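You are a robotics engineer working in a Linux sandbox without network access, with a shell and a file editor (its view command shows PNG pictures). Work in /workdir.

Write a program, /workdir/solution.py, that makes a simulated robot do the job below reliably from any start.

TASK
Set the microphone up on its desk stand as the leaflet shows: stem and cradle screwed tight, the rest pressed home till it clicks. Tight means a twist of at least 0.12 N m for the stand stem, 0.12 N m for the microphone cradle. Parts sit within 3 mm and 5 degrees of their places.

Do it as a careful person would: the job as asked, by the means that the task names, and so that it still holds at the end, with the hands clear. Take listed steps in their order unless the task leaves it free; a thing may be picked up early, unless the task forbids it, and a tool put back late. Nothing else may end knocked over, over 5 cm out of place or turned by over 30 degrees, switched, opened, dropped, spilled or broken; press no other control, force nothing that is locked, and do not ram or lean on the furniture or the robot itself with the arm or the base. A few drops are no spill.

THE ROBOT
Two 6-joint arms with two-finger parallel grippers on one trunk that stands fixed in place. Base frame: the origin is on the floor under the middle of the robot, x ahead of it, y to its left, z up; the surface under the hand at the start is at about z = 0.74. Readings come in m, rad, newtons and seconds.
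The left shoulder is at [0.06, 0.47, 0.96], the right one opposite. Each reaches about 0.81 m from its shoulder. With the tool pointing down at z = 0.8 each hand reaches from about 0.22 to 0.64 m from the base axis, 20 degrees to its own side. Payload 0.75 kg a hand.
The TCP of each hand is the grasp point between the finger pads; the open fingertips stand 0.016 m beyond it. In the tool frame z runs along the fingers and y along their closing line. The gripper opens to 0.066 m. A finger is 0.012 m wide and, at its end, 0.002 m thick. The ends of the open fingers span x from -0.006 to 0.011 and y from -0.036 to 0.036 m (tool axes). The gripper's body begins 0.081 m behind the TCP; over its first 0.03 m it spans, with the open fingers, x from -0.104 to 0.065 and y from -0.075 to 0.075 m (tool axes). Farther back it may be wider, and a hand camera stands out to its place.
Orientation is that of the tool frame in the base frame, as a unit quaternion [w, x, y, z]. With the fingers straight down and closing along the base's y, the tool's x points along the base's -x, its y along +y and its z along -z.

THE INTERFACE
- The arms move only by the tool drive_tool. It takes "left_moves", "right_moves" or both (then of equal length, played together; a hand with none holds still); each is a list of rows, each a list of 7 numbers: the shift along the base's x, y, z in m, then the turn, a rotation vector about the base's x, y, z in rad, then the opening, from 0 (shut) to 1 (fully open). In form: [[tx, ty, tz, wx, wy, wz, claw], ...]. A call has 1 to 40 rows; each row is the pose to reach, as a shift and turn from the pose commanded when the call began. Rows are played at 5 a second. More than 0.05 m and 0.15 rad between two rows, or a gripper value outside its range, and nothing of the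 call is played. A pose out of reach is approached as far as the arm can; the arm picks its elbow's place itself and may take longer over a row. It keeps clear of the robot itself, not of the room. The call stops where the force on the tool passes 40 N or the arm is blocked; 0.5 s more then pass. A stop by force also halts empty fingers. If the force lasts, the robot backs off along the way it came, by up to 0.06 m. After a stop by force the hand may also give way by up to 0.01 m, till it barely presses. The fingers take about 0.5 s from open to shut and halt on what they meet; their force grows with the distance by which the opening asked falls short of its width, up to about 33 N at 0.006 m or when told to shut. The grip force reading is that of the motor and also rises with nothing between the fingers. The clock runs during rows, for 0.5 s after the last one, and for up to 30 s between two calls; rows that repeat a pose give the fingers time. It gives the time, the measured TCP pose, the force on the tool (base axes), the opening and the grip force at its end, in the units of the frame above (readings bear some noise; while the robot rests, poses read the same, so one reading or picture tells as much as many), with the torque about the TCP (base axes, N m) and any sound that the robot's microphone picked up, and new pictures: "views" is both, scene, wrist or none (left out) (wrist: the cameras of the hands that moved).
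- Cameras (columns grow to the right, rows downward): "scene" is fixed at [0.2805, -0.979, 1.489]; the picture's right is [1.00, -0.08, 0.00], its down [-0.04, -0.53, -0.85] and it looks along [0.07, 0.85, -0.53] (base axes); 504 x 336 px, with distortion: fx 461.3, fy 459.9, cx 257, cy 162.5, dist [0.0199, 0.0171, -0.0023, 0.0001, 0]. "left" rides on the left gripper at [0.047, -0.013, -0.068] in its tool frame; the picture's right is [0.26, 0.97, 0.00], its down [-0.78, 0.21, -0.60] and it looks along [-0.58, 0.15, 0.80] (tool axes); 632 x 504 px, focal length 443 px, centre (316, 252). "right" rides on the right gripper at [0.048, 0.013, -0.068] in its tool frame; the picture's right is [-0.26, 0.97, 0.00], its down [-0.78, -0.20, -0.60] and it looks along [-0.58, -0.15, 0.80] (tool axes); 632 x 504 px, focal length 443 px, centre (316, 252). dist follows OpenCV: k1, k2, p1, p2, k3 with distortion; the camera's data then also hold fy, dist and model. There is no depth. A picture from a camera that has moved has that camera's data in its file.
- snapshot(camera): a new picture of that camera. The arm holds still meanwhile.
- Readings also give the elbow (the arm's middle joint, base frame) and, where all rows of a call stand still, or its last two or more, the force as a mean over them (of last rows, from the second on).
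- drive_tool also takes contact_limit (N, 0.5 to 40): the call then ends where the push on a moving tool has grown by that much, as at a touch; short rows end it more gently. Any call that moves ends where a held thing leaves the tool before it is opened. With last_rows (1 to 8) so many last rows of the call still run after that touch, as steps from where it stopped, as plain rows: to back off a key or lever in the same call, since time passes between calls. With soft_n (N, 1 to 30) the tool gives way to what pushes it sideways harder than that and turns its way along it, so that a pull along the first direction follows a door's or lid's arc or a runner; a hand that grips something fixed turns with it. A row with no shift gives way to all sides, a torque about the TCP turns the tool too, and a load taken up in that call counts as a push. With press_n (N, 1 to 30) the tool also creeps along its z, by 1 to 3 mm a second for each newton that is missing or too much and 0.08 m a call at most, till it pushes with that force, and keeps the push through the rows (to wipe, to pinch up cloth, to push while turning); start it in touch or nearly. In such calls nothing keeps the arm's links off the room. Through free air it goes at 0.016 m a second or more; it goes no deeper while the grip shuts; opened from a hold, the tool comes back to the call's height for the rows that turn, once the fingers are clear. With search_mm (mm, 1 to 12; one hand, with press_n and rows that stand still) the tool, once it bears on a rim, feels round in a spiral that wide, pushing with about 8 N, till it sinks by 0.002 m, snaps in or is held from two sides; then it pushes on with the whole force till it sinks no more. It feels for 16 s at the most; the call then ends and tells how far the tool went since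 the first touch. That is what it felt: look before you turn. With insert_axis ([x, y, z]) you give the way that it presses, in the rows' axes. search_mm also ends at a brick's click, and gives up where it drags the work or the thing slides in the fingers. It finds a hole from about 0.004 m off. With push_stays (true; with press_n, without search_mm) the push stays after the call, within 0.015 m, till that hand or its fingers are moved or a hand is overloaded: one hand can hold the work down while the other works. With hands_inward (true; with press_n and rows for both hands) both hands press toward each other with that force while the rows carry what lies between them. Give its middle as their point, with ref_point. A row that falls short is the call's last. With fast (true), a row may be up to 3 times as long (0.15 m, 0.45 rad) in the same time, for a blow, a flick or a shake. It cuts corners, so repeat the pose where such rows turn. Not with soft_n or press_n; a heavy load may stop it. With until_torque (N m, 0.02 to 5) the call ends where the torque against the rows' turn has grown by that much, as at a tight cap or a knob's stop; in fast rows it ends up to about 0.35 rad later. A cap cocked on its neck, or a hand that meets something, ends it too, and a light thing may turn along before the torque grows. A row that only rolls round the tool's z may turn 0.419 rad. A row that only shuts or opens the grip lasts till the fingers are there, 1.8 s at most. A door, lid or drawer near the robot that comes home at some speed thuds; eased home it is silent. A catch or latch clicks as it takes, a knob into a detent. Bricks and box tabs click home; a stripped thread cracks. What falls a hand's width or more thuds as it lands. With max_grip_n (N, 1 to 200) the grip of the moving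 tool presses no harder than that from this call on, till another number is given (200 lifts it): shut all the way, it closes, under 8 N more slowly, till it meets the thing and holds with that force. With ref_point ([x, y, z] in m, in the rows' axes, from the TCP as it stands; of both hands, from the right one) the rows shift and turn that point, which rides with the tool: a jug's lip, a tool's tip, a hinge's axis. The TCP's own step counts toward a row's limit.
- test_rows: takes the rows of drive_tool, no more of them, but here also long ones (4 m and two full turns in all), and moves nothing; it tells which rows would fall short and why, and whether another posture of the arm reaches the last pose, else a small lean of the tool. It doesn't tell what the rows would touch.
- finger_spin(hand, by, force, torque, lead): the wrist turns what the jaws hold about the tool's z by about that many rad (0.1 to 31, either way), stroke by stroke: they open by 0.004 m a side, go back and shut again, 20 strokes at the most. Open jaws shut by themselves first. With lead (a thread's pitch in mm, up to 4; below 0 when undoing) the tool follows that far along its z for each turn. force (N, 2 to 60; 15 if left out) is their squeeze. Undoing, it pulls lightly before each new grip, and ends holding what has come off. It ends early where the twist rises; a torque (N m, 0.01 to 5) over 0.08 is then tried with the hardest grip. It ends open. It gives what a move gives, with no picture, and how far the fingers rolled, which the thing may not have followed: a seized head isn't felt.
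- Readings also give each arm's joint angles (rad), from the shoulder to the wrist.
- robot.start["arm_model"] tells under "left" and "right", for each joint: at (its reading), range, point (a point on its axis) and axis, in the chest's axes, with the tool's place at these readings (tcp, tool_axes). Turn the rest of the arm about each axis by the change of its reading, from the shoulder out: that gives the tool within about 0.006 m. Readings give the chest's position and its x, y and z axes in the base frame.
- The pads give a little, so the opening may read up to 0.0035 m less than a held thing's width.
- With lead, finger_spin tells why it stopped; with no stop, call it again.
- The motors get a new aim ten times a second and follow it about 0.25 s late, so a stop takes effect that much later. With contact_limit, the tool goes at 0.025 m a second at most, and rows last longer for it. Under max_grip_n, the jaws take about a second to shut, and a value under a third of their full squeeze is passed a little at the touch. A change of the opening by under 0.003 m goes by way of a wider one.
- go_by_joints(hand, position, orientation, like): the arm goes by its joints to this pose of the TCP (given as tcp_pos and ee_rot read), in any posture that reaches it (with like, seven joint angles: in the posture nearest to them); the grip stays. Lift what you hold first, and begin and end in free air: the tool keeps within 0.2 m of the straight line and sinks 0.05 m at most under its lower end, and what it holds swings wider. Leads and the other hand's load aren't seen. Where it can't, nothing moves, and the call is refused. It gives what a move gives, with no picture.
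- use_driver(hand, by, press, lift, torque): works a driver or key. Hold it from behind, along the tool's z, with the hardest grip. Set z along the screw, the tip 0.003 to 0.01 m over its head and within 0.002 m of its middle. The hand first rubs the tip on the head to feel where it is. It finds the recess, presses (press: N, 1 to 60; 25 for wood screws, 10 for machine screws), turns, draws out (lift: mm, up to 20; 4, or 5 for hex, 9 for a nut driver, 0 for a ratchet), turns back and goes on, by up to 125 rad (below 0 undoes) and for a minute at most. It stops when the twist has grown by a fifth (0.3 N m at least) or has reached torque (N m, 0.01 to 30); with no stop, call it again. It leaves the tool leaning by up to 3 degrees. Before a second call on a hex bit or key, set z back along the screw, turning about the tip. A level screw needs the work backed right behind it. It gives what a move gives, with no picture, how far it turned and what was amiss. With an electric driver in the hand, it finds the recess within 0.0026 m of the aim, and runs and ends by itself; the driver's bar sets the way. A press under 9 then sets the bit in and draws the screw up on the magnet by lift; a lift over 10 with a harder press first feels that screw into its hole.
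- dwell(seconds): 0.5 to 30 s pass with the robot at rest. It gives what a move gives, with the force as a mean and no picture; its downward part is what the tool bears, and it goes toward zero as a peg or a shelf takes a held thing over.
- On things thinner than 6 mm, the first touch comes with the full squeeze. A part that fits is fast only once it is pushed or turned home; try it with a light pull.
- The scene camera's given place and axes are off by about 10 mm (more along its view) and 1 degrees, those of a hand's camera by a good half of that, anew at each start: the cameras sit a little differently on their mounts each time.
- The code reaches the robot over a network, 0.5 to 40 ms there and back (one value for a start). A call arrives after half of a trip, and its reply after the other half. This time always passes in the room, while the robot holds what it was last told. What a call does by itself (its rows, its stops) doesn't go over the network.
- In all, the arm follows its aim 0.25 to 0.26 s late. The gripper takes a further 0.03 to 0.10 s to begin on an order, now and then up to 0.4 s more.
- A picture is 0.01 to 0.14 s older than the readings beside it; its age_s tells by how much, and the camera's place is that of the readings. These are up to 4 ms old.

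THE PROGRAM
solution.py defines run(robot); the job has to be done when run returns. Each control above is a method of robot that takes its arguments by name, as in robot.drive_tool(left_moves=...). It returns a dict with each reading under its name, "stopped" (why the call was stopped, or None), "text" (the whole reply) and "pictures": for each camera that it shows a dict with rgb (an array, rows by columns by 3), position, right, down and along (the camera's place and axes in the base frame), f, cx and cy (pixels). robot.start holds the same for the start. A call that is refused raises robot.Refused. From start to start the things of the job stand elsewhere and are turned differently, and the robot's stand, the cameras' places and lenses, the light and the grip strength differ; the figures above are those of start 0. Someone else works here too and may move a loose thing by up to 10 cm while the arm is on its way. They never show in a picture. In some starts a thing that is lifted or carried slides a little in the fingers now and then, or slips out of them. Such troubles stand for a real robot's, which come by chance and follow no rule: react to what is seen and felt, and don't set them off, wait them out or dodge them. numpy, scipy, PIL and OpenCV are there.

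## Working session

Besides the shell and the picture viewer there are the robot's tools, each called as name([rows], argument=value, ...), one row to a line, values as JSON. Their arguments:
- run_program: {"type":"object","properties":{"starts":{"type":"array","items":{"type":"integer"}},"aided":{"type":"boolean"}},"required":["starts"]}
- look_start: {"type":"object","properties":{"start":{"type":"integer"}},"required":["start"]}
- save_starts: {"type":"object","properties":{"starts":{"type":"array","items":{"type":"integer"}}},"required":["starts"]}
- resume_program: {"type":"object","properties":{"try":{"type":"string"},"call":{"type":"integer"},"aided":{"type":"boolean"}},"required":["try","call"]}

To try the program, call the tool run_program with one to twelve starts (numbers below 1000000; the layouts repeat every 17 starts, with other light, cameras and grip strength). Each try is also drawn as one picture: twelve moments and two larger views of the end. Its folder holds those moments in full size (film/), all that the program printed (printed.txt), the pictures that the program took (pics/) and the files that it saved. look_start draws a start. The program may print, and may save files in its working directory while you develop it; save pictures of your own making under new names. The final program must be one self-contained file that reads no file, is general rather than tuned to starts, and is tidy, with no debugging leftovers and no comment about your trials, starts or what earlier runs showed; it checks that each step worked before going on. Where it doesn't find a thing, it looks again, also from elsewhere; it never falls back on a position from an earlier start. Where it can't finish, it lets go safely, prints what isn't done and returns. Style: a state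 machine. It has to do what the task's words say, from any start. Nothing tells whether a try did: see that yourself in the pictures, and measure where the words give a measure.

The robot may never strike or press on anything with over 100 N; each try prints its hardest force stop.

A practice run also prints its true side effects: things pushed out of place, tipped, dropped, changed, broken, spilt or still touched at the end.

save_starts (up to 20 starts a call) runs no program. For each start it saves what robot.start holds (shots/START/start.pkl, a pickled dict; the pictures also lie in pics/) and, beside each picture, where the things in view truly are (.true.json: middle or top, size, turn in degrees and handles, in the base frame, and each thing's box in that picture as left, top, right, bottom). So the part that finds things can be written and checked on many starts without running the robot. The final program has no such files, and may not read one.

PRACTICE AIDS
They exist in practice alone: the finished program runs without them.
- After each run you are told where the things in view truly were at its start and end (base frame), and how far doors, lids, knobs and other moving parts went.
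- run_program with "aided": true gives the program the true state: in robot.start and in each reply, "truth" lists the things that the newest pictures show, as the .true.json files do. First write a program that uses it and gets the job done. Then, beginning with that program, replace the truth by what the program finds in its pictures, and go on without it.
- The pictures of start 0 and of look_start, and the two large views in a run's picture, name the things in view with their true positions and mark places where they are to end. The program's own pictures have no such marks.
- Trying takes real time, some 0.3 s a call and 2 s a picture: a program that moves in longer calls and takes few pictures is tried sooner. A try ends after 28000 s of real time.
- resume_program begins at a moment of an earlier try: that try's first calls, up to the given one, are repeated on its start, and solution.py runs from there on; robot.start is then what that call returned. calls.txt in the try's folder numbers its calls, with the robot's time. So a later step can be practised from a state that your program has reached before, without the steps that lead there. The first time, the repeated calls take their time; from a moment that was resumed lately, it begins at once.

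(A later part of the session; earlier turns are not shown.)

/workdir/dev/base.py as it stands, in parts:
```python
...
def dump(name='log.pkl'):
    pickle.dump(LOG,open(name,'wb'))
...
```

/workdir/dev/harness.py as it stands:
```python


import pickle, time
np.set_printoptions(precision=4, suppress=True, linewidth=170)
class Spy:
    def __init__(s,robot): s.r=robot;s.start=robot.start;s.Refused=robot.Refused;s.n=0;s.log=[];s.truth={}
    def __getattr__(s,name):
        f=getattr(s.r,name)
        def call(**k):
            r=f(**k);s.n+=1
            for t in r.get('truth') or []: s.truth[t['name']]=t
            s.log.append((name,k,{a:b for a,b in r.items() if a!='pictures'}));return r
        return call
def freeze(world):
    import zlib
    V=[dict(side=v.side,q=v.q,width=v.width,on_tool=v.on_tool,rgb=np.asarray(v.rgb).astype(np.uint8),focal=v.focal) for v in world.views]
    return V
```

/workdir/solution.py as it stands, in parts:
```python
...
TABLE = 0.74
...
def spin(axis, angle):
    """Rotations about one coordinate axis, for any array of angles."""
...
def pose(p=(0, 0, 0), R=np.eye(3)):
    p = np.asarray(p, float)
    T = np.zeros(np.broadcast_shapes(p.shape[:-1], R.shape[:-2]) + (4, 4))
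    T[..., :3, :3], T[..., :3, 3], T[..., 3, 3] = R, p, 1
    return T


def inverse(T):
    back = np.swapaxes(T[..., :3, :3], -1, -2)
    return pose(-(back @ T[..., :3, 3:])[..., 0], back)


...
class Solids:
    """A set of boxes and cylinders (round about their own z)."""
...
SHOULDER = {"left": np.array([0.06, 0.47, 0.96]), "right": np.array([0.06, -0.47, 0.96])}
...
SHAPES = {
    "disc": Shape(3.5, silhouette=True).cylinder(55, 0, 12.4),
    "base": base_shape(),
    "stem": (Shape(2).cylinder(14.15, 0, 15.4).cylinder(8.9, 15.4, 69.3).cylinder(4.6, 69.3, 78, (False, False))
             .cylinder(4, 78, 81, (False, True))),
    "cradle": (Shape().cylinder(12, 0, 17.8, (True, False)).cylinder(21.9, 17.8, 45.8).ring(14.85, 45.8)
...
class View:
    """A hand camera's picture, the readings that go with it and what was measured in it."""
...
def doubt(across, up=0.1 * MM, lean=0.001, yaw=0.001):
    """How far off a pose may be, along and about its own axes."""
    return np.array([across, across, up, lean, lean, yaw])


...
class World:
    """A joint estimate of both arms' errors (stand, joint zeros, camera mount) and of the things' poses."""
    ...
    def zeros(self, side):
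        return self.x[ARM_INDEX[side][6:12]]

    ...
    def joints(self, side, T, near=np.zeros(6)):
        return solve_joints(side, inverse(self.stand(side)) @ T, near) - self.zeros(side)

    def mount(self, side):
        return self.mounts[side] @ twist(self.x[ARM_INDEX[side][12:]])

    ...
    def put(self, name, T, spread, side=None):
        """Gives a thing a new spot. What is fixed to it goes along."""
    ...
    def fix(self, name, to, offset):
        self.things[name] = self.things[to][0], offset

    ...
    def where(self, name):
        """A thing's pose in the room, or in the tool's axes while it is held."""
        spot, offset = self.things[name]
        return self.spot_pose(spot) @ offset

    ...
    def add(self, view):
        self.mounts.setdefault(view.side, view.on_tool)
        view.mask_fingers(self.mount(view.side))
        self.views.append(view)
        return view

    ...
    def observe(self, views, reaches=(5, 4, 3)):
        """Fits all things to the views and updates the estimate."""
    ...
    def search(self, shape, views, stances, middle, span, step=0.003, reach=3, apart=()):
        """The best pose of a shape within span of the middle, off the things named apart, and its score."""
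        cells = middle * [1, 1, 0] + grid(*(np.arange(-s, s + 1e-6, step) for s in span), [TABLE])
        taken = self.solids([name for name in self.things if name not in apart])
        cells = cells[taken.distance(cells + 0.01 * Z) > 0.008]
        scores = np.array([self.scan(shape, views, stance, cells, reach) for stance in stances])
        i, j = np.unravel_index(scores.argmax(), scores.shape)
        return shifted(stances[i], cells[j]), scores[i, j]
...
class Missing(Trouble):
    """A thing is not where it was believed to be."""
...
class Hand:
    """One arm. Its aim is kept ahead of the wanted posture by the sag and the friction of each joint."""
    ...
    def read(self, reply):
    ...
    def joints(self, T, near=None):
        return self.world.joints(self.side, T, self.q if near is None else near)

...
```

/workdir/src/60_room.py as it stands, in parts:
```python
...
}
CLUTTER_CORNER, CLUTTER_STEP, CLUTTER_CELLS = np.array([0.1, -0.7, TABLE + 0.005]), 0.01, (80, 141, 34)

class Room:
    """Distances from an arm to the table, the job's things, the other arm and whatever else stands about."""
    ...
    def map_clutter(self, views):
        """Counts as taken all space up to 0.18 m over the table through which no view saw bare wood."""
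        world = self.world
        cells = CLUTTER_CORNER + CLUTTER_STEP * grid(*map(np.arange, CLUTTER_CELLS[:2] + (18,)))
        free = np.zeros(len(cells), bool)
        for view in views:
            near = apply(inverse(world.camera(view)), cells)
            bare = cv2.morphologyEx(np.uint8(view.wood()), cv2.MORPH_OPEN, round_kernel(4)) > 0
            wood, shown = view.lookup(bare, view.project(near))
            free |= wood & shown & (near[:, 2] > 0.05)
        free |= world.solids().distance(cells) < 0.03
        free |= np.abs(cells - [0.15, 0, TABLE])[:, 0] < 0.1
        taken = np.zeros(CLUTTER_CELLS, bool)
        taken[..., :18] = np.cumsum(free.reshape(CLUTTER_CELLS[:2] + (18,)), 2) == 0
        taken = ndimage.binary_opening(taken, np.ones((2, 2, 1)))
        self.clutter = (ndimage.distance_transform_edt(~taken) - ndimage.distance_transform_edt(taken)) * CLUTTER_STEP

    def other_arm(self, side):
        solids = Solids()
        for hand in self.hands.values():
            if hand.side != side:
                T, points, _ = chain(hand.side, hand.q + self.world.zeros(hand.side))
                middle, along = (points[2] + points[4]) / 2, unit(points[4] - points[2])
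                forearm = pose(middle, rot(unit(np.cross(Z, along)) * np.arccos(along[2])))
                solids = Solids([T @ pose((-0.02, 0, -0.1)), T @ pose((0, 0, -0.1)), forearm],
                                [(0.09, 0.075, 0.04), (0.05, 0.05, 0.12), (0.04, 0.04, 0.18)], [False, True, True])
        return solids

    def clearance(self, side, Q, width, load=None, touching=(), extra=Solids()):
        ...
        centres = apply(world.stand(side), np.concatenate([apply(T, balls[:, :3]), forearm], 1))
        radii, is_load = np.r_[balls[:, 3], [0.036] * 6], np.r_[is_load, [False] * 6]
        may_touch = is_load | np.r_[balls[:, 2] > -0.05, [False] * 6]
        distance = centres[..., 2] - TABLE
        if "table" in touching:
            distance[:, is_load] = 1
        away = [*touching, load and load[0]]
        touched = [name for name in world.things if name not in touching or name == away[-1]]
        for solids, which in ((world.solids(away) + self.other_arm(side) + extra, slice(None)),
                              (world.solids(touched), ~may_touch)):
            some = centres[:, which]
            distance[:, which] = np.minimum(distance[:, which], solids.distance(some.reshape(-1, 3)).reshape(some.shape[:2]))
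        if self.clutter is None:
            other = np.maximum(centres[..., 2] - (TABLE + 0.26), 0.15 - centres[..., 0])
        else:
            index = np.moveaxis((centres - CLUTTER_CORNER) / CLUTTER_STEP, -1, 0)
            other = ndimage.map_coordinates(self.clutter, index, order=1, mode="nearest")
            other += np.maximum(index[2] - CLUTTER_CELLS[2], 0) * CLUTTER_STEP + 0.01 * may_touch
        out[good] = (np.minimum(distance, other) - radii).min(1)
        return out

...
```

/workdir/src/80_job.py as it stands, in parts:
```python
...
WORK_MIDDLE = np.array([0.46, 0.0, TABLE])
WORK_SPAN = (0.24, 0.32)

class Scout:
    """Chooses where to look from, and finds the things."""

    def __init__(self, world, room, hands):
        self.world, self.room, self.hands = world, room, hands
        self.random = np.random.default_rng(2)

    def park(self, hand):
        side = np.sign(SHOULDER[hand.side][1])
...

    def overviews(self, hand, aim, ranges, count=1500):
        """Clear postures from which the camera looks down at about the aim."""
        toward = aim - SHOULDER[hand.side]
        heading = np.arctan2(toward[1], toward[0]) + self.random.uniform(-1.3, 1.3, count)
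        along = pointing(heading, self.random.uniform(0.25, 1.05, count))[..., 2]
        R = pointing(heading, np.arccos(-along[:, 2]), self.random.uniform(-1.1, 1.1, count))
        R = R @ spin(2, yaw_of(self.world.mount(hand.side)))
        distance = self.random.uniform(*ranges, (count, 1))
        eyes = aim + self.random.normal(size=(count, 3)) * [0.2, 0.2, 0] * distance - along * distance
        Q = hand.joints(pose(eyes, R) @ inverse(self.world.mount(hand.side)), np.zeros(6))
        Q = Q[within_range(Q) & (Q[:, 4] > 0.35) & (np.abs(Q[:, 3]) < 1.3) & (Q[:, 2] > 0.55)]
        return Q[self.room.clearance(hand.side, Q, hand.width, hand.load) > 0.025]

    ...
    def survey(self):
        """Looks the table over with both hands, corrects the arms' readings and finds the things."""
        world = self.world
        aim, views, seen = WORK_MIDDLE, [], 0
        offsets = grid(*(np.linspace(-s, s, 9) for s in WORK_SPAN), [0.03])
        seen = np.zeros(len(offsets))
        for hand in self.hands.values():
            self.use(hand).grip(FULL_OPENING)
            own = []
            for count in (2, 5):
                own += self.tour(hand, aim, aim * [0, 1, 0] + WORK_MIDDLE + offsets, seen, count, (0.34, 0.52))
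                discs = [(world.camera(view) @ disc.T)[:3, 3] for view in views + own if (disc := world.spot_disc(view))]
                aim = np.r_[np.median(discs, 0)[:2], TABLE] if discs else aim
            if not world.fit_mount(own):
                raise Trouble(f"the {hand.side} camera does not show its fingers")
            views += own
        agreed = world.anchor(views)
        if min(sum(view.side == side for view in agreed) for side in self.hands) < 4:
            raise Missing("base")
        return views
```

View /workdir/m1.png

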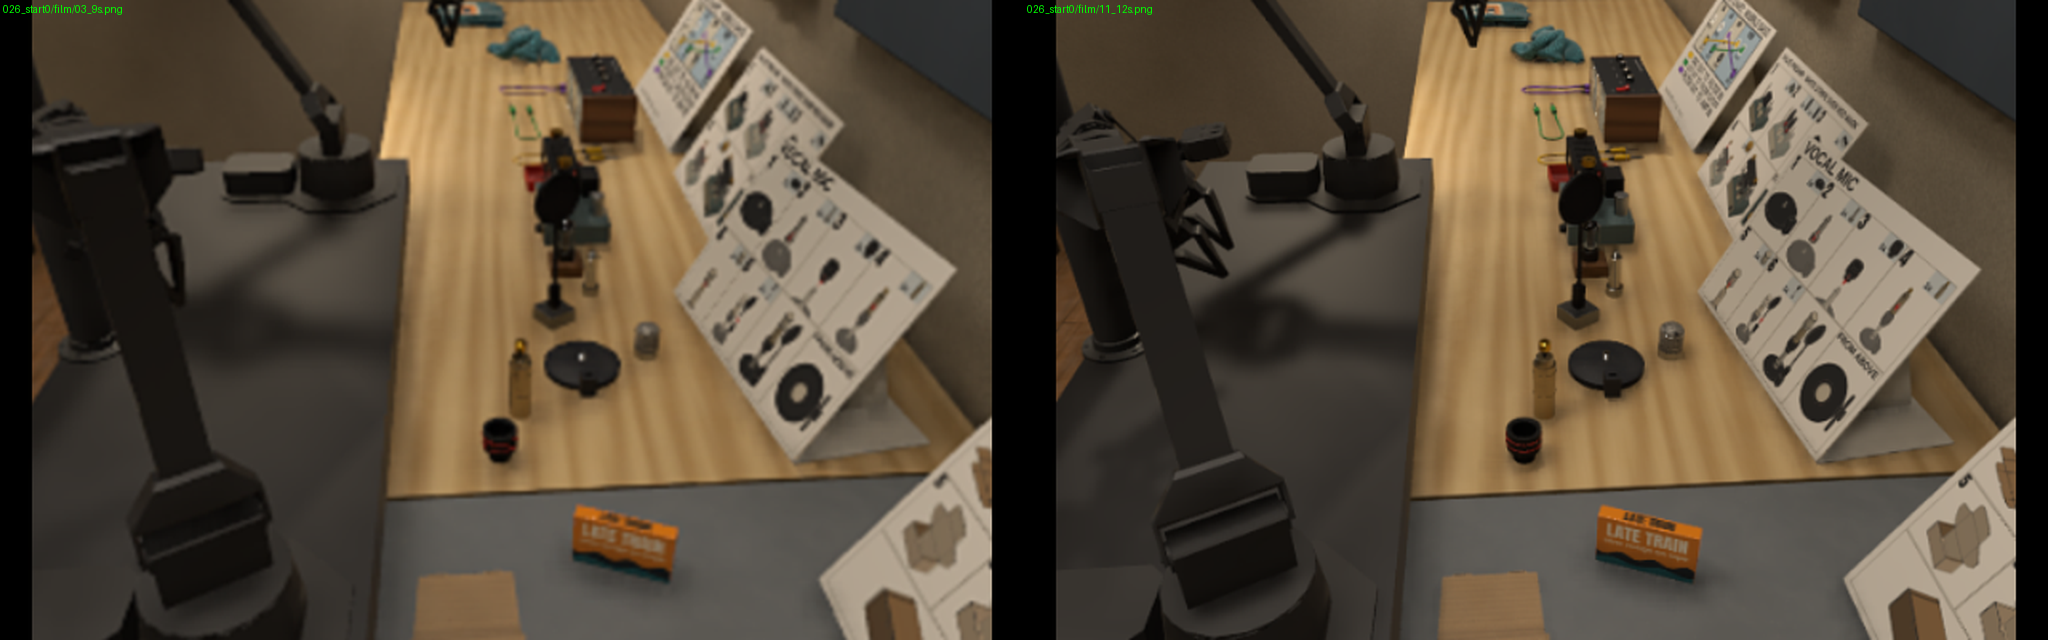

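```bash
cd /workdir/src; python - <<'E'
s=open('60_room.py').read()
s=s.replace('''CLUTTER_CORNER,''','''ROBOT_BODY = Solids([pose((-0.12, 0, 0.6)), pose((-0.2, 0, 1.2))] + [pose(p) for p in SHOULDER.values()],
                    [(0.3, 0.7, 0.235), (0.2, 0.25, 0.5), (0.08, 0.08, 0.12), (0.08, 0.08, 0.12)],
                    [False, False, True, True])
CLUTTER_CORNER,''',1)
s=s.replace('''    def other_arm(self, side):
        solids = Solids()
''','''    def robot_parts(self, side):
        """The robot's own stand and its other arm."""
        solids = Solids()
''').replace("        return solids\n","        return solids + ROBOT_BODY\n").replace("self.other_arm(side)","self.robot_parts(side)")
s=s.replace("other = np.maximum(centres[..., 2] - (TABLE + 0.26), 0.15 - centres[..., 0])","other = centres[..., 2] - (TABLE + 0.26)")
s=s.replace("free |= np.abs(cells - [0.15, 0, TABLE])[:, 0] < 0.1","free |= cells[:, 0] < 0.22")
open('60_room.py','w').write(s)
s=open('80_job.py').read()
s=s.replace("self.random.uniform(0.25, 1.05, count)","self.random.uniform(0.15, 0.85, count)")
s=s.replace('''        Q = hand.joints(pose(eyes, R) @ inverse(self.world.mount(hand.side)), np.zeros(6))
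''','''        Q = hand.joints(pose(eyes, R) @ inverse(self.world.mount(hand.side)), np.zeros(6))[eyes[:, 0] > 0.2]
''').replace("count=1500","count=4000").replace("(Q[:, 2] > 0.55)]","(Q[:, 2] > 0.55)][:600]")
s=s.replace("aim, views, seen = WORK_MIDDLE, [], 0","aim, views = WORK_MIDDLE, []")
s=s.replace('''            raise Missing("base")
        return views
''','''            raise Missing("base")
        T, _ = world.search(SHAPES["base"], views, turned(0.1), world.where("base")[:3, 3], (0, 0))
        world.put("base", T, doubt(0.01, yaw=0.1))
        world.observe(views)
        for name in ("shield", "cradle", "grille", "body", "stem"):
            self.locate(name, views, WORK_MIDDLE + T[:3, 3] * Y, WORK_SPAN)
            world.observe(views, (4,))
        world.observe(views, (3,))
        self.room.map_clutter(views)
        return views

    def locate(self, name, views, middle, span):
        """Searches the views for a standing thing, and notes its place if its edges bear that out."""
        world = self.world
        others = [other for other in world.things if other != name and (name, other) != ("shield", "holder")]
        T, score = world.search(SHAPES["rod" if name == "shield" else name], views, [pose()], middle, span, 0.004, 3, others)
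        if name == "shield":
            T, _ = world.search(SHAPES[name], views, turned(0.05, np.pi), T[:3, 3], (0.002, 0.002), 0.002)
            world.put("holder", T, doubt(0.01, yaw=0.1))
            world.fix(name, "holder", pose())
        else:
            world.put(name, T, doubt(0.01))
        print(name, T[:2, 3], round(score, 2))
''').replace('''class Scout:''','''def turned(step, end=2 * np.pi):
    return pose(R=spin(2, np.arange(0, end, step)))


class Scout:''')
open('80_job.py','w').write(s)
E
cat > ../dev/r1.py <<'E'
def run(robot):
    robot=Spy(robot);w=World();room=Room(w);hands={s:Hand(robot,s,w,room) for s in('right','left')}
    for s,h in hands.items(): w.add(View(s,robot.start['pictures'][s],h.q,h.width))
    sc=Scout(w,room,hands);t=time.process_time()
    try:
        V=sc.survey()
    except Trouble as e: print('TROUBLE',e)
    print(robot.n,'calls',time.process_time()-t)
    pickle.dump(dict(views=freeze(w),log=robot.log,x=w.x,things={n:w.where(n) for n in w.things},clutter=room.clutter,mounts=w.mounts),open('state.pkl','wb'))
E
cd ..; cat src/*.py dev/harness.py dev/r1.py > solution.py; python -c "import solution"
```

```text
(no output)
```

run_program(starts=[0,1,2,3,6,9])

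```text
start 0: the program ran to its end; ended at 58 s after 32 calls; force stops 0; side effects: none; picture: runs/027_start0/film.png
truly, at the start (base frame, m): stand stem middle [0.481, 0.239, 0.78], turned -10.0 degrees; microphone cradle middle [0.312, -0.148, 0.763], turned 145.0 degrees; microphone body middle [0.344, -0.064, 0.799], turned 163.0 degrees; mesh grille middle [0.54, 0.062, 0.766], turned -33.0 degrees; pop shield middle [0.413, 0.164, 0.869], turned -58.0 degrees; shield holder middle [0.413, 0.164, 0.752], turned -58.0 degrees; new valve middle [0.45, 0.32, 0.791], turned -90.0 degrees; thumb nut middle [0.456, 0.427, 0.892], turned -90.0 degrees; stand base middle [0.44, 0.022, 0.758], turned -90.0 degrees; cassette album middle [0.435, -0.335, 0.774], turned -22.0 degrees; valve holder middle [0.45, 0.32, 0.751], turned -90.0 degrees; brown mailer left inner wall middle [0.265, -0.373, 0.741], turned to 0.0 degrees (shut 90.0, open 0.0); valve guard middle [0.456, 0.495, 0.859], turned -90.0 degrees; milky valve middle [0.456, 0.469, 0.828], turned -90.0 degrees; preamp gain knob middle [0.413, 0.431, 0.764], turned to -140.0 degrees (shut -140.0, open 140.0); brown mailer left wall top middle [0.265, -0.413, 0.741], turned to 0.0 degrees (shut 90.0, open 0.0)
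truly, at the end (base frame, m): stand stem middle [0.481, 0.239, 0.78], turned -10.0 degrees; microphone cradle middle [0.312, -0.148, 0.763], turned 145.0 degrees; microphone body middle [0.344, -0.064, 0.799], turned 163.0 degrees; mesh grille middle [0.54, 0.062, 0.766], turned -33.0 degrees; pop shield middle [0.413, 0.164, 0.869], turned -58.0 degrees; shield holder middle [0.413, 0.164, 0.752], turned -58.0 degrees; brown mailer left outer wall middle [0.265, -0.454, 0.741], turned to -0.0 degrees (shut 90.0, open 0.0); stand base middle [0.44, 0.022, 0.758], turned -90.0 degrees; brown mailer left wall top middle [0.265, -0.413, 0.741], turned to 0.0 degrees (shut 90.0, open 0.0); brown mailer left back ear middle [0.358, -0.47, 0.741], turned to 0.0 degrees (shut 90.0, open 0.0); brown mailer left inner wall middle [0.265, -0.373, 0.741], turned to 0.0 degrees (shut 90.0, open 0.0); brown mailer middle [0.265, -0.58, 0.741], turned -90.0 degrees; brown mailer back wall middle [0.359, -0.58, 0.741], turned to -0.0 degrees (shut 90.0, open 0.0); cassette album middle [0.435, -0.335, 0.774], turned -22.0 degrees; brown mailer left lid wing middle [0.451, -0.475, 0.741], turned to 0.0 degrees (shut 90.0, open 0.0); new valve middle [0.45, 0.32, 0.791], turned -90.0 degrees
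truly, parts that move: brown mailer left inner wall turns from 90 (shut) to 0 (open) degrees: 0 at the start, 0 to 0 on the way, 0 at the end; preamp gain knob turns from -140 (shut) to 140 (open) degrees: -140 at the start, -140 to -140 on the way, -140 at the end; brown mailer left wall top turns from 90 (shut) to 0 (open) degrees: 0 at the start, 0 to 0 on the way, 0 at the end; brown mailer left lid wing turns from 90 (shut) to 0 (open) degrees: 0 at the start, 0 to 0 on the way, 0 at the end; brown mailer left back ear turns from 90 (shut) to 0 (open) degrees: 0 at the start, 0 to 0 on the way, 0 at the end; brown mailer lid turns from 90 (shut) to 0 (open) degrees: -0 at the start, -0 to -0 on the way, -0 at the end; brown mailer left outer wall turns from 90 (shut) to 0 (open) degrees: -0 at the start, -0 to -0 on the way, -0 at the end; brown mailer left front ear turns from 90 (shut) to 0 (open) degrees: -0 at the start, -0 to -0 on the way, -0 at the end
shield [0.418  0.1654] 0.4
cradle [ 0.316  -0.1506] 0.35
grille [0.544  0.0614] 0.35
body [ 0.348  -0.0666] 0.28
stem [0.484  0.2374] 0.32
32 calls 19.262832838999998

start 1: the program ran to its end; ended at 62 s after 32 calls; force stops 0; side effects: none; picture: runs/027_start1/film.png
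truly, at the start (base frame, m): stand stem middle [0.409, 0.164, 0.78], turned 84.0 degrees; microphone cradle middle [0.286, 0.028, 0.763], turned 50.0 degrees; microphone body middle [0.293, -0.108, 0.799], turned 72.0 degrees; mesh grille middle [0.527, 0.168, 0.766], turned 5.0 degrees; pop shield middle [0.578, 0.093, 0.869], turned -68.0 degrees; new valve middle [0.45, 0.32, 0.791], turned -90.0 degrees; stand base middle [0.44, 0.022, 0.758], turned -90.0 degrees; valve holder middle [0.45, 0.32, 0.751], turned -90.0 degrees; shield holder middle [0.578, 0.093, 0.752], turned -68.0 degrees; preamp gain knob middle [0.413, 0.431, 0.764], turned to -140.0 degrees (shut -140.0, open 140.0); milky valve middle [0.456, 0.469, 0.828], turned -90.0 degrees; valve guard middle [0.456, 0.495, 0.859], turned -90.0 degrees; cassette album middle [0.435, -0.335, 0.774], turned -22.0 degrees; valve middle [0.456, 0.521, 0.828], turned -90.0 degrees; thumb nut middle [0.456, 0.563, 0.892], turned -90.0 degrees
truly, at the end (base frame, m): stand stem middle [0.409, 0.164, 0.78], turned 84.0 degrees; microphone cradle middle [0.286, 0.028, 0.763], turned 50.0 degrees; microphone body middle [0.293, -0.108, 0.799], turned 72.0 degrees; mesh grille middle [0.527, 0.168, 0.766], turned 5.0 degrees; pop shield middle [0.578, 0.093, 0.869], turned -68.0 degrees; brown mailer left outer wall middle [0.265, -0.454, 0.741], turned to -0.0 degrees (shut 90.0, open 0.0); brown mailer left back ear middle [0.358, -0.47, 0.741], turned to 0.0 degrees (shut 90.0, open 0.0); brown mailer left inner wall middle [0.265, -0.373, 0.741], turned to 0.0 degrees (shut 90.0, open 0.0); brown mailer middle [0.265, -0.58, 0.741], turned -90.0 degrees; brown mailer back wall middle [0.359, -0.58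, 0.741], turned to -0.0 degrees (shut 90.0, open 0.0); cassette album middle [0.435, -0.335, 0.774], turned -22.0 degrees; brown mailer left lid wing middle [0.451, -0.475, 0.741], turned to 0.0 degrees (shut 90.0, open 0.0); stand base middle [0.44, 0.022, 0.758], turned -90.0 degrees; brown mailer lid middle [0.452, -0.58, 0.741], turned to -0.0 degrees (shut 90.0, open 0.0); brown mailer right outer wall middle [0.265, -0.706, 0.741], turned to -0.0 degrees (shut 90.0, open 0.0); brown mailer right back ear middle [0.358, -0.69, 0.741], turned to 0.0 degrees (shut 90.0, open 0.0)
truly, parts that move: preamp gain knob turns from -140 (shut) to 140 (open) degrees: -140 at the start, -140 to -140 on the way, -140 at the end; brown mailer left lid wing turns from 90 (shut) to 0 (open) degrees: 0 at the start, 0 to 0 on the way, 0 at the end; brown mailer left back ear turns from 90 (shut) to 0 (open) degrees: 0 at the start, 0 to 0 on the way, 0 at the end; brown mailer lid turns from 90 (shut) to 0 (open) degrees: -0 at the start, -0 to -0 on the way, -0 at the end; brown mailer tuck flap turns from 90 (shut) to 0 (open) degrees: -0 at the start, -0 to -0 on the way, -0 at the end; brown mailer back wall turns from 90 (shut) to 0 (open) degrees: -0 at the start, -0 to -0 on the way, -0 at the end; brown mailer left outer wall turns from 90 (shut) to 0 (open) degrees: -0 at the start, -0 to -0 on the way, -0 at the end; brown mailer left inner wall turns from 90 (shut) to 0 (open) degrees: 0 at the start, 0 to 0 on the way, 0 at the end
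shield [0.582  0.0977] 0.43
cradle [0.288  0.0297] 0.47
grille [0.532  0.1697] 0.36
body [ 0.296  -0.1063] 0.34
stem [0.412  0.1657] 0.38
32 calls 18.179610151

start 2: the program ran to its end; ended at 62 s after 32 calls; force stops 0; side effects: none; picture: runs/027_start2/film.png
truly, at the start (base frame, m): stand stem middle [0.596, 0.161, 0.78], turned 35.0 degrees; microphone cradle middle [0.308, 0.058, 0.763], turned 142.0 degrees; microphone body middle [0.382, 0.07, 0.799], turned 178.0 degrees; mesh grille middle [0.361, -0.081, 0.766], turned -131.0 degrees; pop shield middle [0.439, 0.202, 0.869], turned -48.0 degrees; thumb nut middle [0.506, 0.477, 0.892], turned -90.0 degrees; shield holder middle [0.439, 0.202, 0.752], turned -48.0 degrees; new valve middle [0.5, 0.37, 0.791], turned -90.0 degrees; valve holder middle [0.5, 0.37, 0.751], turned -90.0 degrees; valve guard middle [0.506, 0.545, 0.859], turned -90.0 degrees; milky valve middle [0.506, 0.519, 0.828], turned -90.0 degrees; preamp gain knob middle [0.463, 0.481, 0.764], turned to -140.0 degrees (shut -140.0, open 140.0); stand base middle [0.49, 0.072, 0.758], turned -90.0 degrees; valve middle [0.506, 0.571, 0.828], turned -90.0 degrees; thumb nut middle [0.506, 0.613, 0.892], turned -90.0 degrees; cassette album middle [0.485, -0.285, 0.774], turned -22.0 degrees
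truly, at the end (base frame, m): stand stem middle [0.596, 0.161, 0.78], turned 35.0 degrees; microphone cradle middle [0.308, 0.058, 0.763], turned 142.0 degrees; microphone body middle [0.382, 0.07, 0.799], turned 178.0 degrees; mesh grille middle [0.361, -0.081, 0.766], turned -131.0 degrees; pop shield middle [0.439, 0.202, 0.869], turned -48.0 degrees; brown mailer left front ear middle [0.223, -0.42, 0.741], turned to -0.0 degrees (shut 90.0, open 0.0); brown mailer left outer wall middle [0.315, -0.404, 0.741], turned to -0.0 degrees (shut 90.0, open 0.0); brown mailer middle [0.315, -0.53, 0.741], turned -90.0 degrees; brown mailer front wall middle [0.222, -0.53, 0.741], turned to -0.0 degrees (shut 90.0, open 0.0); brown mailer left wall top middle [0.315, -0.363, 0.741], turned to 0.0 degrees (shut 90.0, open 0.0); brown mailer left back ear middle [0.408, -0.42, 0.741], turned to 0.0 degrees (shut 90.0, open 0.0); brown mailer left inner wall middle [0.315, -0.323, 0.741], turned to 0.0 degrees (shut 90.0, open 0.0); shield holder middle [0.439, 0.202, 0.752], turned -48.0 degrees; brown mailer back wall middle [0.409, -0.53, 0.741], turned to -0.0 degrees (shut 90.0, open 0.0); brown mailer right front ear middle [0.223, -0.64, 0.741], turned to -0.0 degrees (shut 90.0, open 0.0); brown mailer right outer wall middle [0.315, -0.656, 0.741], turned to -0.0 degrees (shut 90.0, open 0.0)
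truly, parts that move: preamp gain knob turns from -140 (shut) to 140 (open) degrees: -140 at the start, -140 to -140 on the way, -140 at the end; brown mailer left lid wing turns from 90 (shut) to 0 (open) degrees: 0 at the start, 0 to 0 on the way, 0 at the end; brown mailer left back ear turns from 90 (shut) to 0 (open) degrees: 0 at the start, 0 to 0 on the way, 0 at the end; brown mailer lid turns from 90 (shut) to 0 (open) degrees: -0 at the start, -0 to -0 on the way, -0 at the end; brown mailer back wall turns from 90 (shut) to 0 (open) degrees: -0 at the start, -0 to -0 on the way, -0 at the end; brown mailer tuck flap turns from 90 (shut) to 0 (open) degrees: -0 at the start, -0 to -0 on the way, -0 at the end; brown mailer left outer wall turns from 90 (shut) to 0 (open) degrees: -0 at the start, -0 to -0 on the way, -0 at the end; brown mailer left wall top turns from 90 (shut) to 0 (open) degrees: 0 at the start, 0 to 0 on the way, 0 at the end
shield [0.442  0.2059] 0.42
cradle [0.308  0.0579] 0.41
grille [ 0.364  -0.0821] 0.34
body [0.384  0.0699] 0.29
stem [0.6    0.1619] 0.33
32 calls 18.121267240999998

start 3: the program ran to its end; ended at 60 s after 32 calls; force stops 0; side effects: none; picture: runs/027_start3/film.png
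truly, at the start (base frame, m): stand stem middle [0.464, -0.267, 0.78], turned -80.0 degrees; microphone cradle middle [0.386, -0.007, 0.763], turned 41.0 degrees; microphone body middle [0.394, -0.177, 0.799], turned 175.0 degrees; mesh grille middle [0.548, 0.103, 0.766], turned -54.0 degrees; pop shield middle [0.598, 0.024, 0.869], turned -68.0 degrees; thumb nut middle [0.506, 0.327, 0.892], turned -90.0 degrees; new valve middle [0.5, 0.22, 0.791], turned -90.0 degrees; valve holder middle [0.5, 0.22, 0.751], turned -90.0 degrees; valve guard middle [0.506, 0.395, 0.859], turned -90.0 degrees; preamp gain knob middle [0.463, 0.331, 0.764], turned to -140.0 degrees (shut -140.0, open 140.0); stand base middle [0.49, -0.078, 0.758], turned -90.0 degrees; valve middle [0.506, 0.421, 0.828], turned -90.0 degrees; shield holder middle [0.598, 0.024, 0.752], turned -68.0 degrees; valve preamp middle [0.53, 0.395, 0.817], turned -90.0 degrees
truly, at the end (base frame, m): stand stem middle [0.464, -0.267, 0.78], turned -80.0 degrees; microphone cradle middle [0.386, -0.007, 0.763], turned 41.0 degrees; microphone body middle [0.394, -0.177, 0.799], turned 175.0 degrees; mesh grille middle [0.548, 0.103, 0.766], turned -54.0 degrees; pop shield middle [0.598, 0.024, 0.869], turned -68.0 degrees; thumb nut middle [0.506, 0.327, 0.892], turned -90.0 degrees; valve guard middle [0.506, 0.395, 0.859], turned -90.0 degrees; new valve middle [0.5, 0.22, 0.791], turned -90.0 degrees; brown mailer left inner wall middle [0.315, -0.473, 0.741], turned to 0.0 degrees (shut 90.0, open 0.0); brown mailer left wall top middle [0.315, -0.513, 0.741], turned to 0.0 degrees (shut 90.0, open 0.0); brown mailer left outer wall middle [0.315, -0.554, 0.741], turned to -0.0 degrees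 (shut 90.0, open 0.0); cassette album middle [0.485, -0.435, 0.774], turned -22.0 degrees; valve holder middle [0.5, 0.22, 0.751], turned -90.0 degrees; brown mailer left back ear middle [0.408, -0.57, 0.741], turned to 0.0 degrees (shut 90.0, open 0.0); valve preamp middle [0.53, 0.395, 0.817], turned -90.0 degrees; brown mailer front wall middle [0.221, -0.68, 0.741], turned to -0.0 degrees (shut 90.0, open 0.0)
truly, parts that move: preamp gain knob turns from -140 (shut) to 140 (open) degrees: -140 at the start, -140 to -140 on the way, -140 at the end; brown mailer left lid wing turns from 90 (shut) to 0 (open) degrees: 0 at the start, 0 to 0 on the way, 0 at the end; brown mailer left back ear turns from 90 (shut) to 0 (open) degrees: 0 at the start, 0 to 0 on the way, 0 at the end; brown mailer left inner wall turns from 90 (shut) to 0 (open) degrees: 0 at the start, 0 to 0 on the way, 0 at the end; brown mailer left wall top turns from 90 (shut) to 0 (open) degrees: 0 at the start, 0 to 0 on the way, 0 at the end; brown mailer left outer wall turns from 90 (shut) to 0 (open) degrees: -0 at the start, -0 to -0 on the way, -0 at the end; brown mailer lid turns from 90 (shut) to 0 (open) degrees: -0 at the start, -0 to -0 on the way, -0 at the end; brown mailer back wall turns from 90 (shut) to 0 (open) degrees: -0 at the start, -0 to -0 on the way, -0 at the end
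shield [0.596  0.0248] 0.45
cradle [ 0.38   -0.0072] 0.46
grille [0.544  0.1048] 0.31
body [ 0.392  -0.1792] 0.31
stem [ 0.46   -0.2672] 0.36
32 calls 19.143500446

start 6: the program ran to its end; ended at 64 s after 32 calls; force stops 0; side effects: none; picture: runs/027_start6/film.png
truly, at the start (base frame, m): stand stem middle [0.535, 0.212, 0.78], turned -17.0 degrees; microphone cradle middle [0.588, -0.049, 0.763], turned 168.0 degrees; microphone body middle [0.625, -0.136, 0.799], turned 174.0 degrees; mesh grille middle [0.328, -0.178, 0.766], turned -19.0 degrees; pop shield middle [0.468, 0.143, 0.869], turned -70.0 degrees; thumb nut middle [0.456, 0.513, 0.892], turned -90.0 degrees; stand base middle [0.44, -0.028, 0.758], turned -90.0 degrees; valve guard middle [0.456, 0.445, 0.859], turned -90.0 degrees; valve middle [0.456, 0.471, 0.828], turned -90.0 degrees; scrap tray middle [0.47, 0.625, 0.754], turned -88.0 degrees; cassette album middle [0.435, -0.385, 0.774], turned -22.0 degrees; milky valve middle [0.456, 0.419, 0.828], turned -90.0 degrees; thumb nut middle [0.456, 0.377, 0.892], turned -90.0 degrees; brown mailer left inner wall middle [0.265, -0.423, 0.741], turned to 0.0 degrees (shut 90.0, open 0.0); valve preamp middle [0.48, 0.445, 0.817], turned -90.0 degrees; shield holder middle [0.468, 0.143, 0.752], turned -70.0 degrees
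truly, at the end (base frame, m): stand stem middle [0.535, 0.212, 0.78], turned -17.0 degrees; microphone cradle middle [0.588, -0.049, 0.763], turned 168.0 degrees; microphone body middle [0.625, -0.136, 0.799], turned 174.0 degrees; mesh grille middle [0.328, -0.178, 0.766], turned -19.0 degrees; pop shield middle [0.468, 0.143, 0.869], turned -70.0 degrees; thumb nut middle [0.456, 0.377, 0.892], turned -90.0 degrees; new valve middle [0.45, 0.27, 0.791], turned -90.0 degrees; shield holder middle [0.468, 0.143, 0.752], turned -70.0 degrees; valve holder middle [0.45, 0.27, 0.751], turned -90.0 degrees; stand base middle [0.44, -0.028, 0.758], turned -90.0 degrees; valve guard middle [0.456, 0.445, 0.859], turned -90.0 degrees; milky valve middle [0.456, 0.419, 0.828], turned -90.0 degrees; brown mailer left wall top middle [0.265, -0.463, 0.741], turned to 0.0 degrees (shut 90.0, open 0.0); brown mailer left outer wall middle [0.265, -0.504, 0.741], turned to -0.0 degrees (shut 90.0, open 0.0); brown mailer left inner wall middle [0.265, -0.423, 0.741], turned to 0.0 degrees (shut 90.0, open 0.0); preamp gain knob middle [0.413, 0.381, 0.764], turned to -140.0 degrees (shut -140.0, open 140.0)
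truly, parts that move: brown mailer left inner wall turns from 90 (shut) to 0 (open) degrees: 0 at the start, 0 to 0 on the way, 0 at the end; preamp gain knob turns from -140 (shut) to 140 (open) degrees: -140 at the start, -140 to -140 on the way, -140 at the end; brown mailer left lid wing turns from 90 (shut) to 0 (open) degrees: 0 at the start, 0 to 0 on the way, 0 at the end; brown mailer lid turns from 90 (shut) to 0 (open) degrees: -0 at the start, -0 to -0 on the way, -0 at the end; brown mailer tuck flap turns from 90 (shut) to 0 (open) degrees: -0 at the start, -0 to -0 on the way, -0 at the end; brown mailer left wall top turns from 90 (shut) to 0 (open) degrees: 0 at the start, 0 to 0 on the way, 0 at the end; brown mailer left outer wall turns from 90 (shut) to 0 (open) degrees: -0 at the start, -0 to -0 on the way, -0 at the end; brown mailer left back ear turns from 90 (shut) to 0 (open) degrees: 0 at the start, 0 to 0 on the way, 0 at the end
shield [0.464  0.1459] 0.4
cradle [ 0.584  -0.0481] 0.45
grille [ 0.324  -0.1801] 0.33
body [ 0.62   -0.1361] 0.25
stem [0.528  0.2119] 0.32
32 calls 19.578253126

start 9: the program ran to its end; ended at 62 s after 32 calls; force stops 0; side effects: none; picture: runs/027_start9/film.png
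truly, at the start (base frame, m): stand stem middle [0.37, 0.029, 0.78], turned -51.0 degrees; microphone cradle middle [0.335, -0.163, 0.763], turned 38.0 degrees; microphone body middle [0.589, -0.225, 0.799], turned -130.0 degrees; mesh grille middle [0.636, -0.145, 0.766], turned -166.0 degrees; pop shield middle [0.524, -0.005, 0.869], turned -27.0 degrees; thumb nut middle [0.506, 0.277, 0.892], turned -90.0 degrees; new valve middle [0.5, 0.17, 0.791], turned -90.0 degrees; shield holder middle [0.524, -0.005, 0.752], turned -27.0 degrees; valve holder middle [0.5, 0.17, 0.751], turned -90.0 degrees; valve guard middle [0.506, 0.345, 0.859], turned -90.0 degrees; stand base middle [0.49, -0.128, 0.758], turned -90.0 degrees; cassette album middle [0.485, -0.485, 0.774], turned -22.0 degrees; brown mailer left inner wall middle [0.315, -0.523, 0.741], turned to 0.0 degrees (shut 90.0, open 0.0); valve preamp middle [0.53, 0.345, 0.817], turned -90.0 degrees; brown mailer left wall top middle [0.315, -0.563, 0.741], turned to 0.0 degrees (shut 90.0, open 0.0)
truly, at the end (base frame, m): stand stem middle [0.37, 0.029, 0.78], turned -51.0 degrees; microphone cradle middle [0.335, -0.163, 0.763], turned 38.0 degrees; microphone body middle [0.589, -0.225, 0.799], turned -130.0 degrees; mesh grille middle [0.636, -0.145, 0.766], turned -166.0 degrees; pop shield middle [0.524, -0.005, 0.869], turned -27.0 degrees; brown mailer left inner wall middle [0.315, -0.523, 0.741], turned to 0.0 degrees (shut 90.0, open 0.0); brown mailer left wall top middle [0.315, -0.563, 0.741], turned to 0.0 degrees (shut 90.0, open 0.0); brown mailer left outer wall middle [0.315, -0.604, 0.741], turned to -0.0 degrees (shut 90.0, open 0.0); cassette album middle [0.485, -0.485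, 0.774], turned -22.0 degrees; brown mailer left front ear middle [0.222, -0.62, 0.741], turned to -0.0 degrees (shut 90.0, open 0.0); stand base middle [0.49, -0.128, 0.758], turned -90.0 degrees; shield holder middle [0.524, -0.005, 0.752], turned -27.0 degrees; new valve middle [0.5, 0.17, 0.791], turned -90.0 degrees; brown mailer left back ear middle [0.408, -0.62, 0.741], turned to 0.0 degrees (shut 90.0, open 0.0); valve holder middle [0.5, 0.17, 0.751], turned -90.0 degrees
truly, parts that move: brown mailer left inner wall turns from 90 (shut) to 0 (open) degrees: 0 at the start, 0 to 0 on the way, 0 at the end; brown mailer left wall top turns from 90 (shut) to 0 (open) degrees: 0 at the start, 0 to 0 on the way, 0 at the end; brown mailer left lid wing turns from 90 (shut) to 0 (open) degrees: 0 at the start, 0 to 0 on the way, 0 at the end; brown mailer left back ear turns from 90 (shut) to 0 (open) degrees: 0 at the start, 0 to 0 on the way, 0 at the end; brown mailer left outer wall turns from 90 (shut) to 0 (open) degrees: -0 at the start, -0 to -0 on the way, -0 at the end; brown mailer lid turns from 90 (shut) to 0 (open) degrees: -0 at the start, -0 to -0 on the way, -0 at the end; brown mailer back wall turns from 90 (shut) to 0 (open) degrees: -0 at the start, -0 to -0 on the way, -0 at the end; brown mailer left front ear turns from 90 (shut) to 0 (open) degrees: -0 at the start, -0 to -0 on the way, -0 at the end
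shield [ 0.53   -0.0075] 0.42
cradle [ 0.34   -0.1635] 0.45
grille [ 0.64   -0.1475] 0.3
body [ 0.592  -0.2275] 0.29
stem [0.372  0.0285] 0.34
32 calls 19.643714703
```

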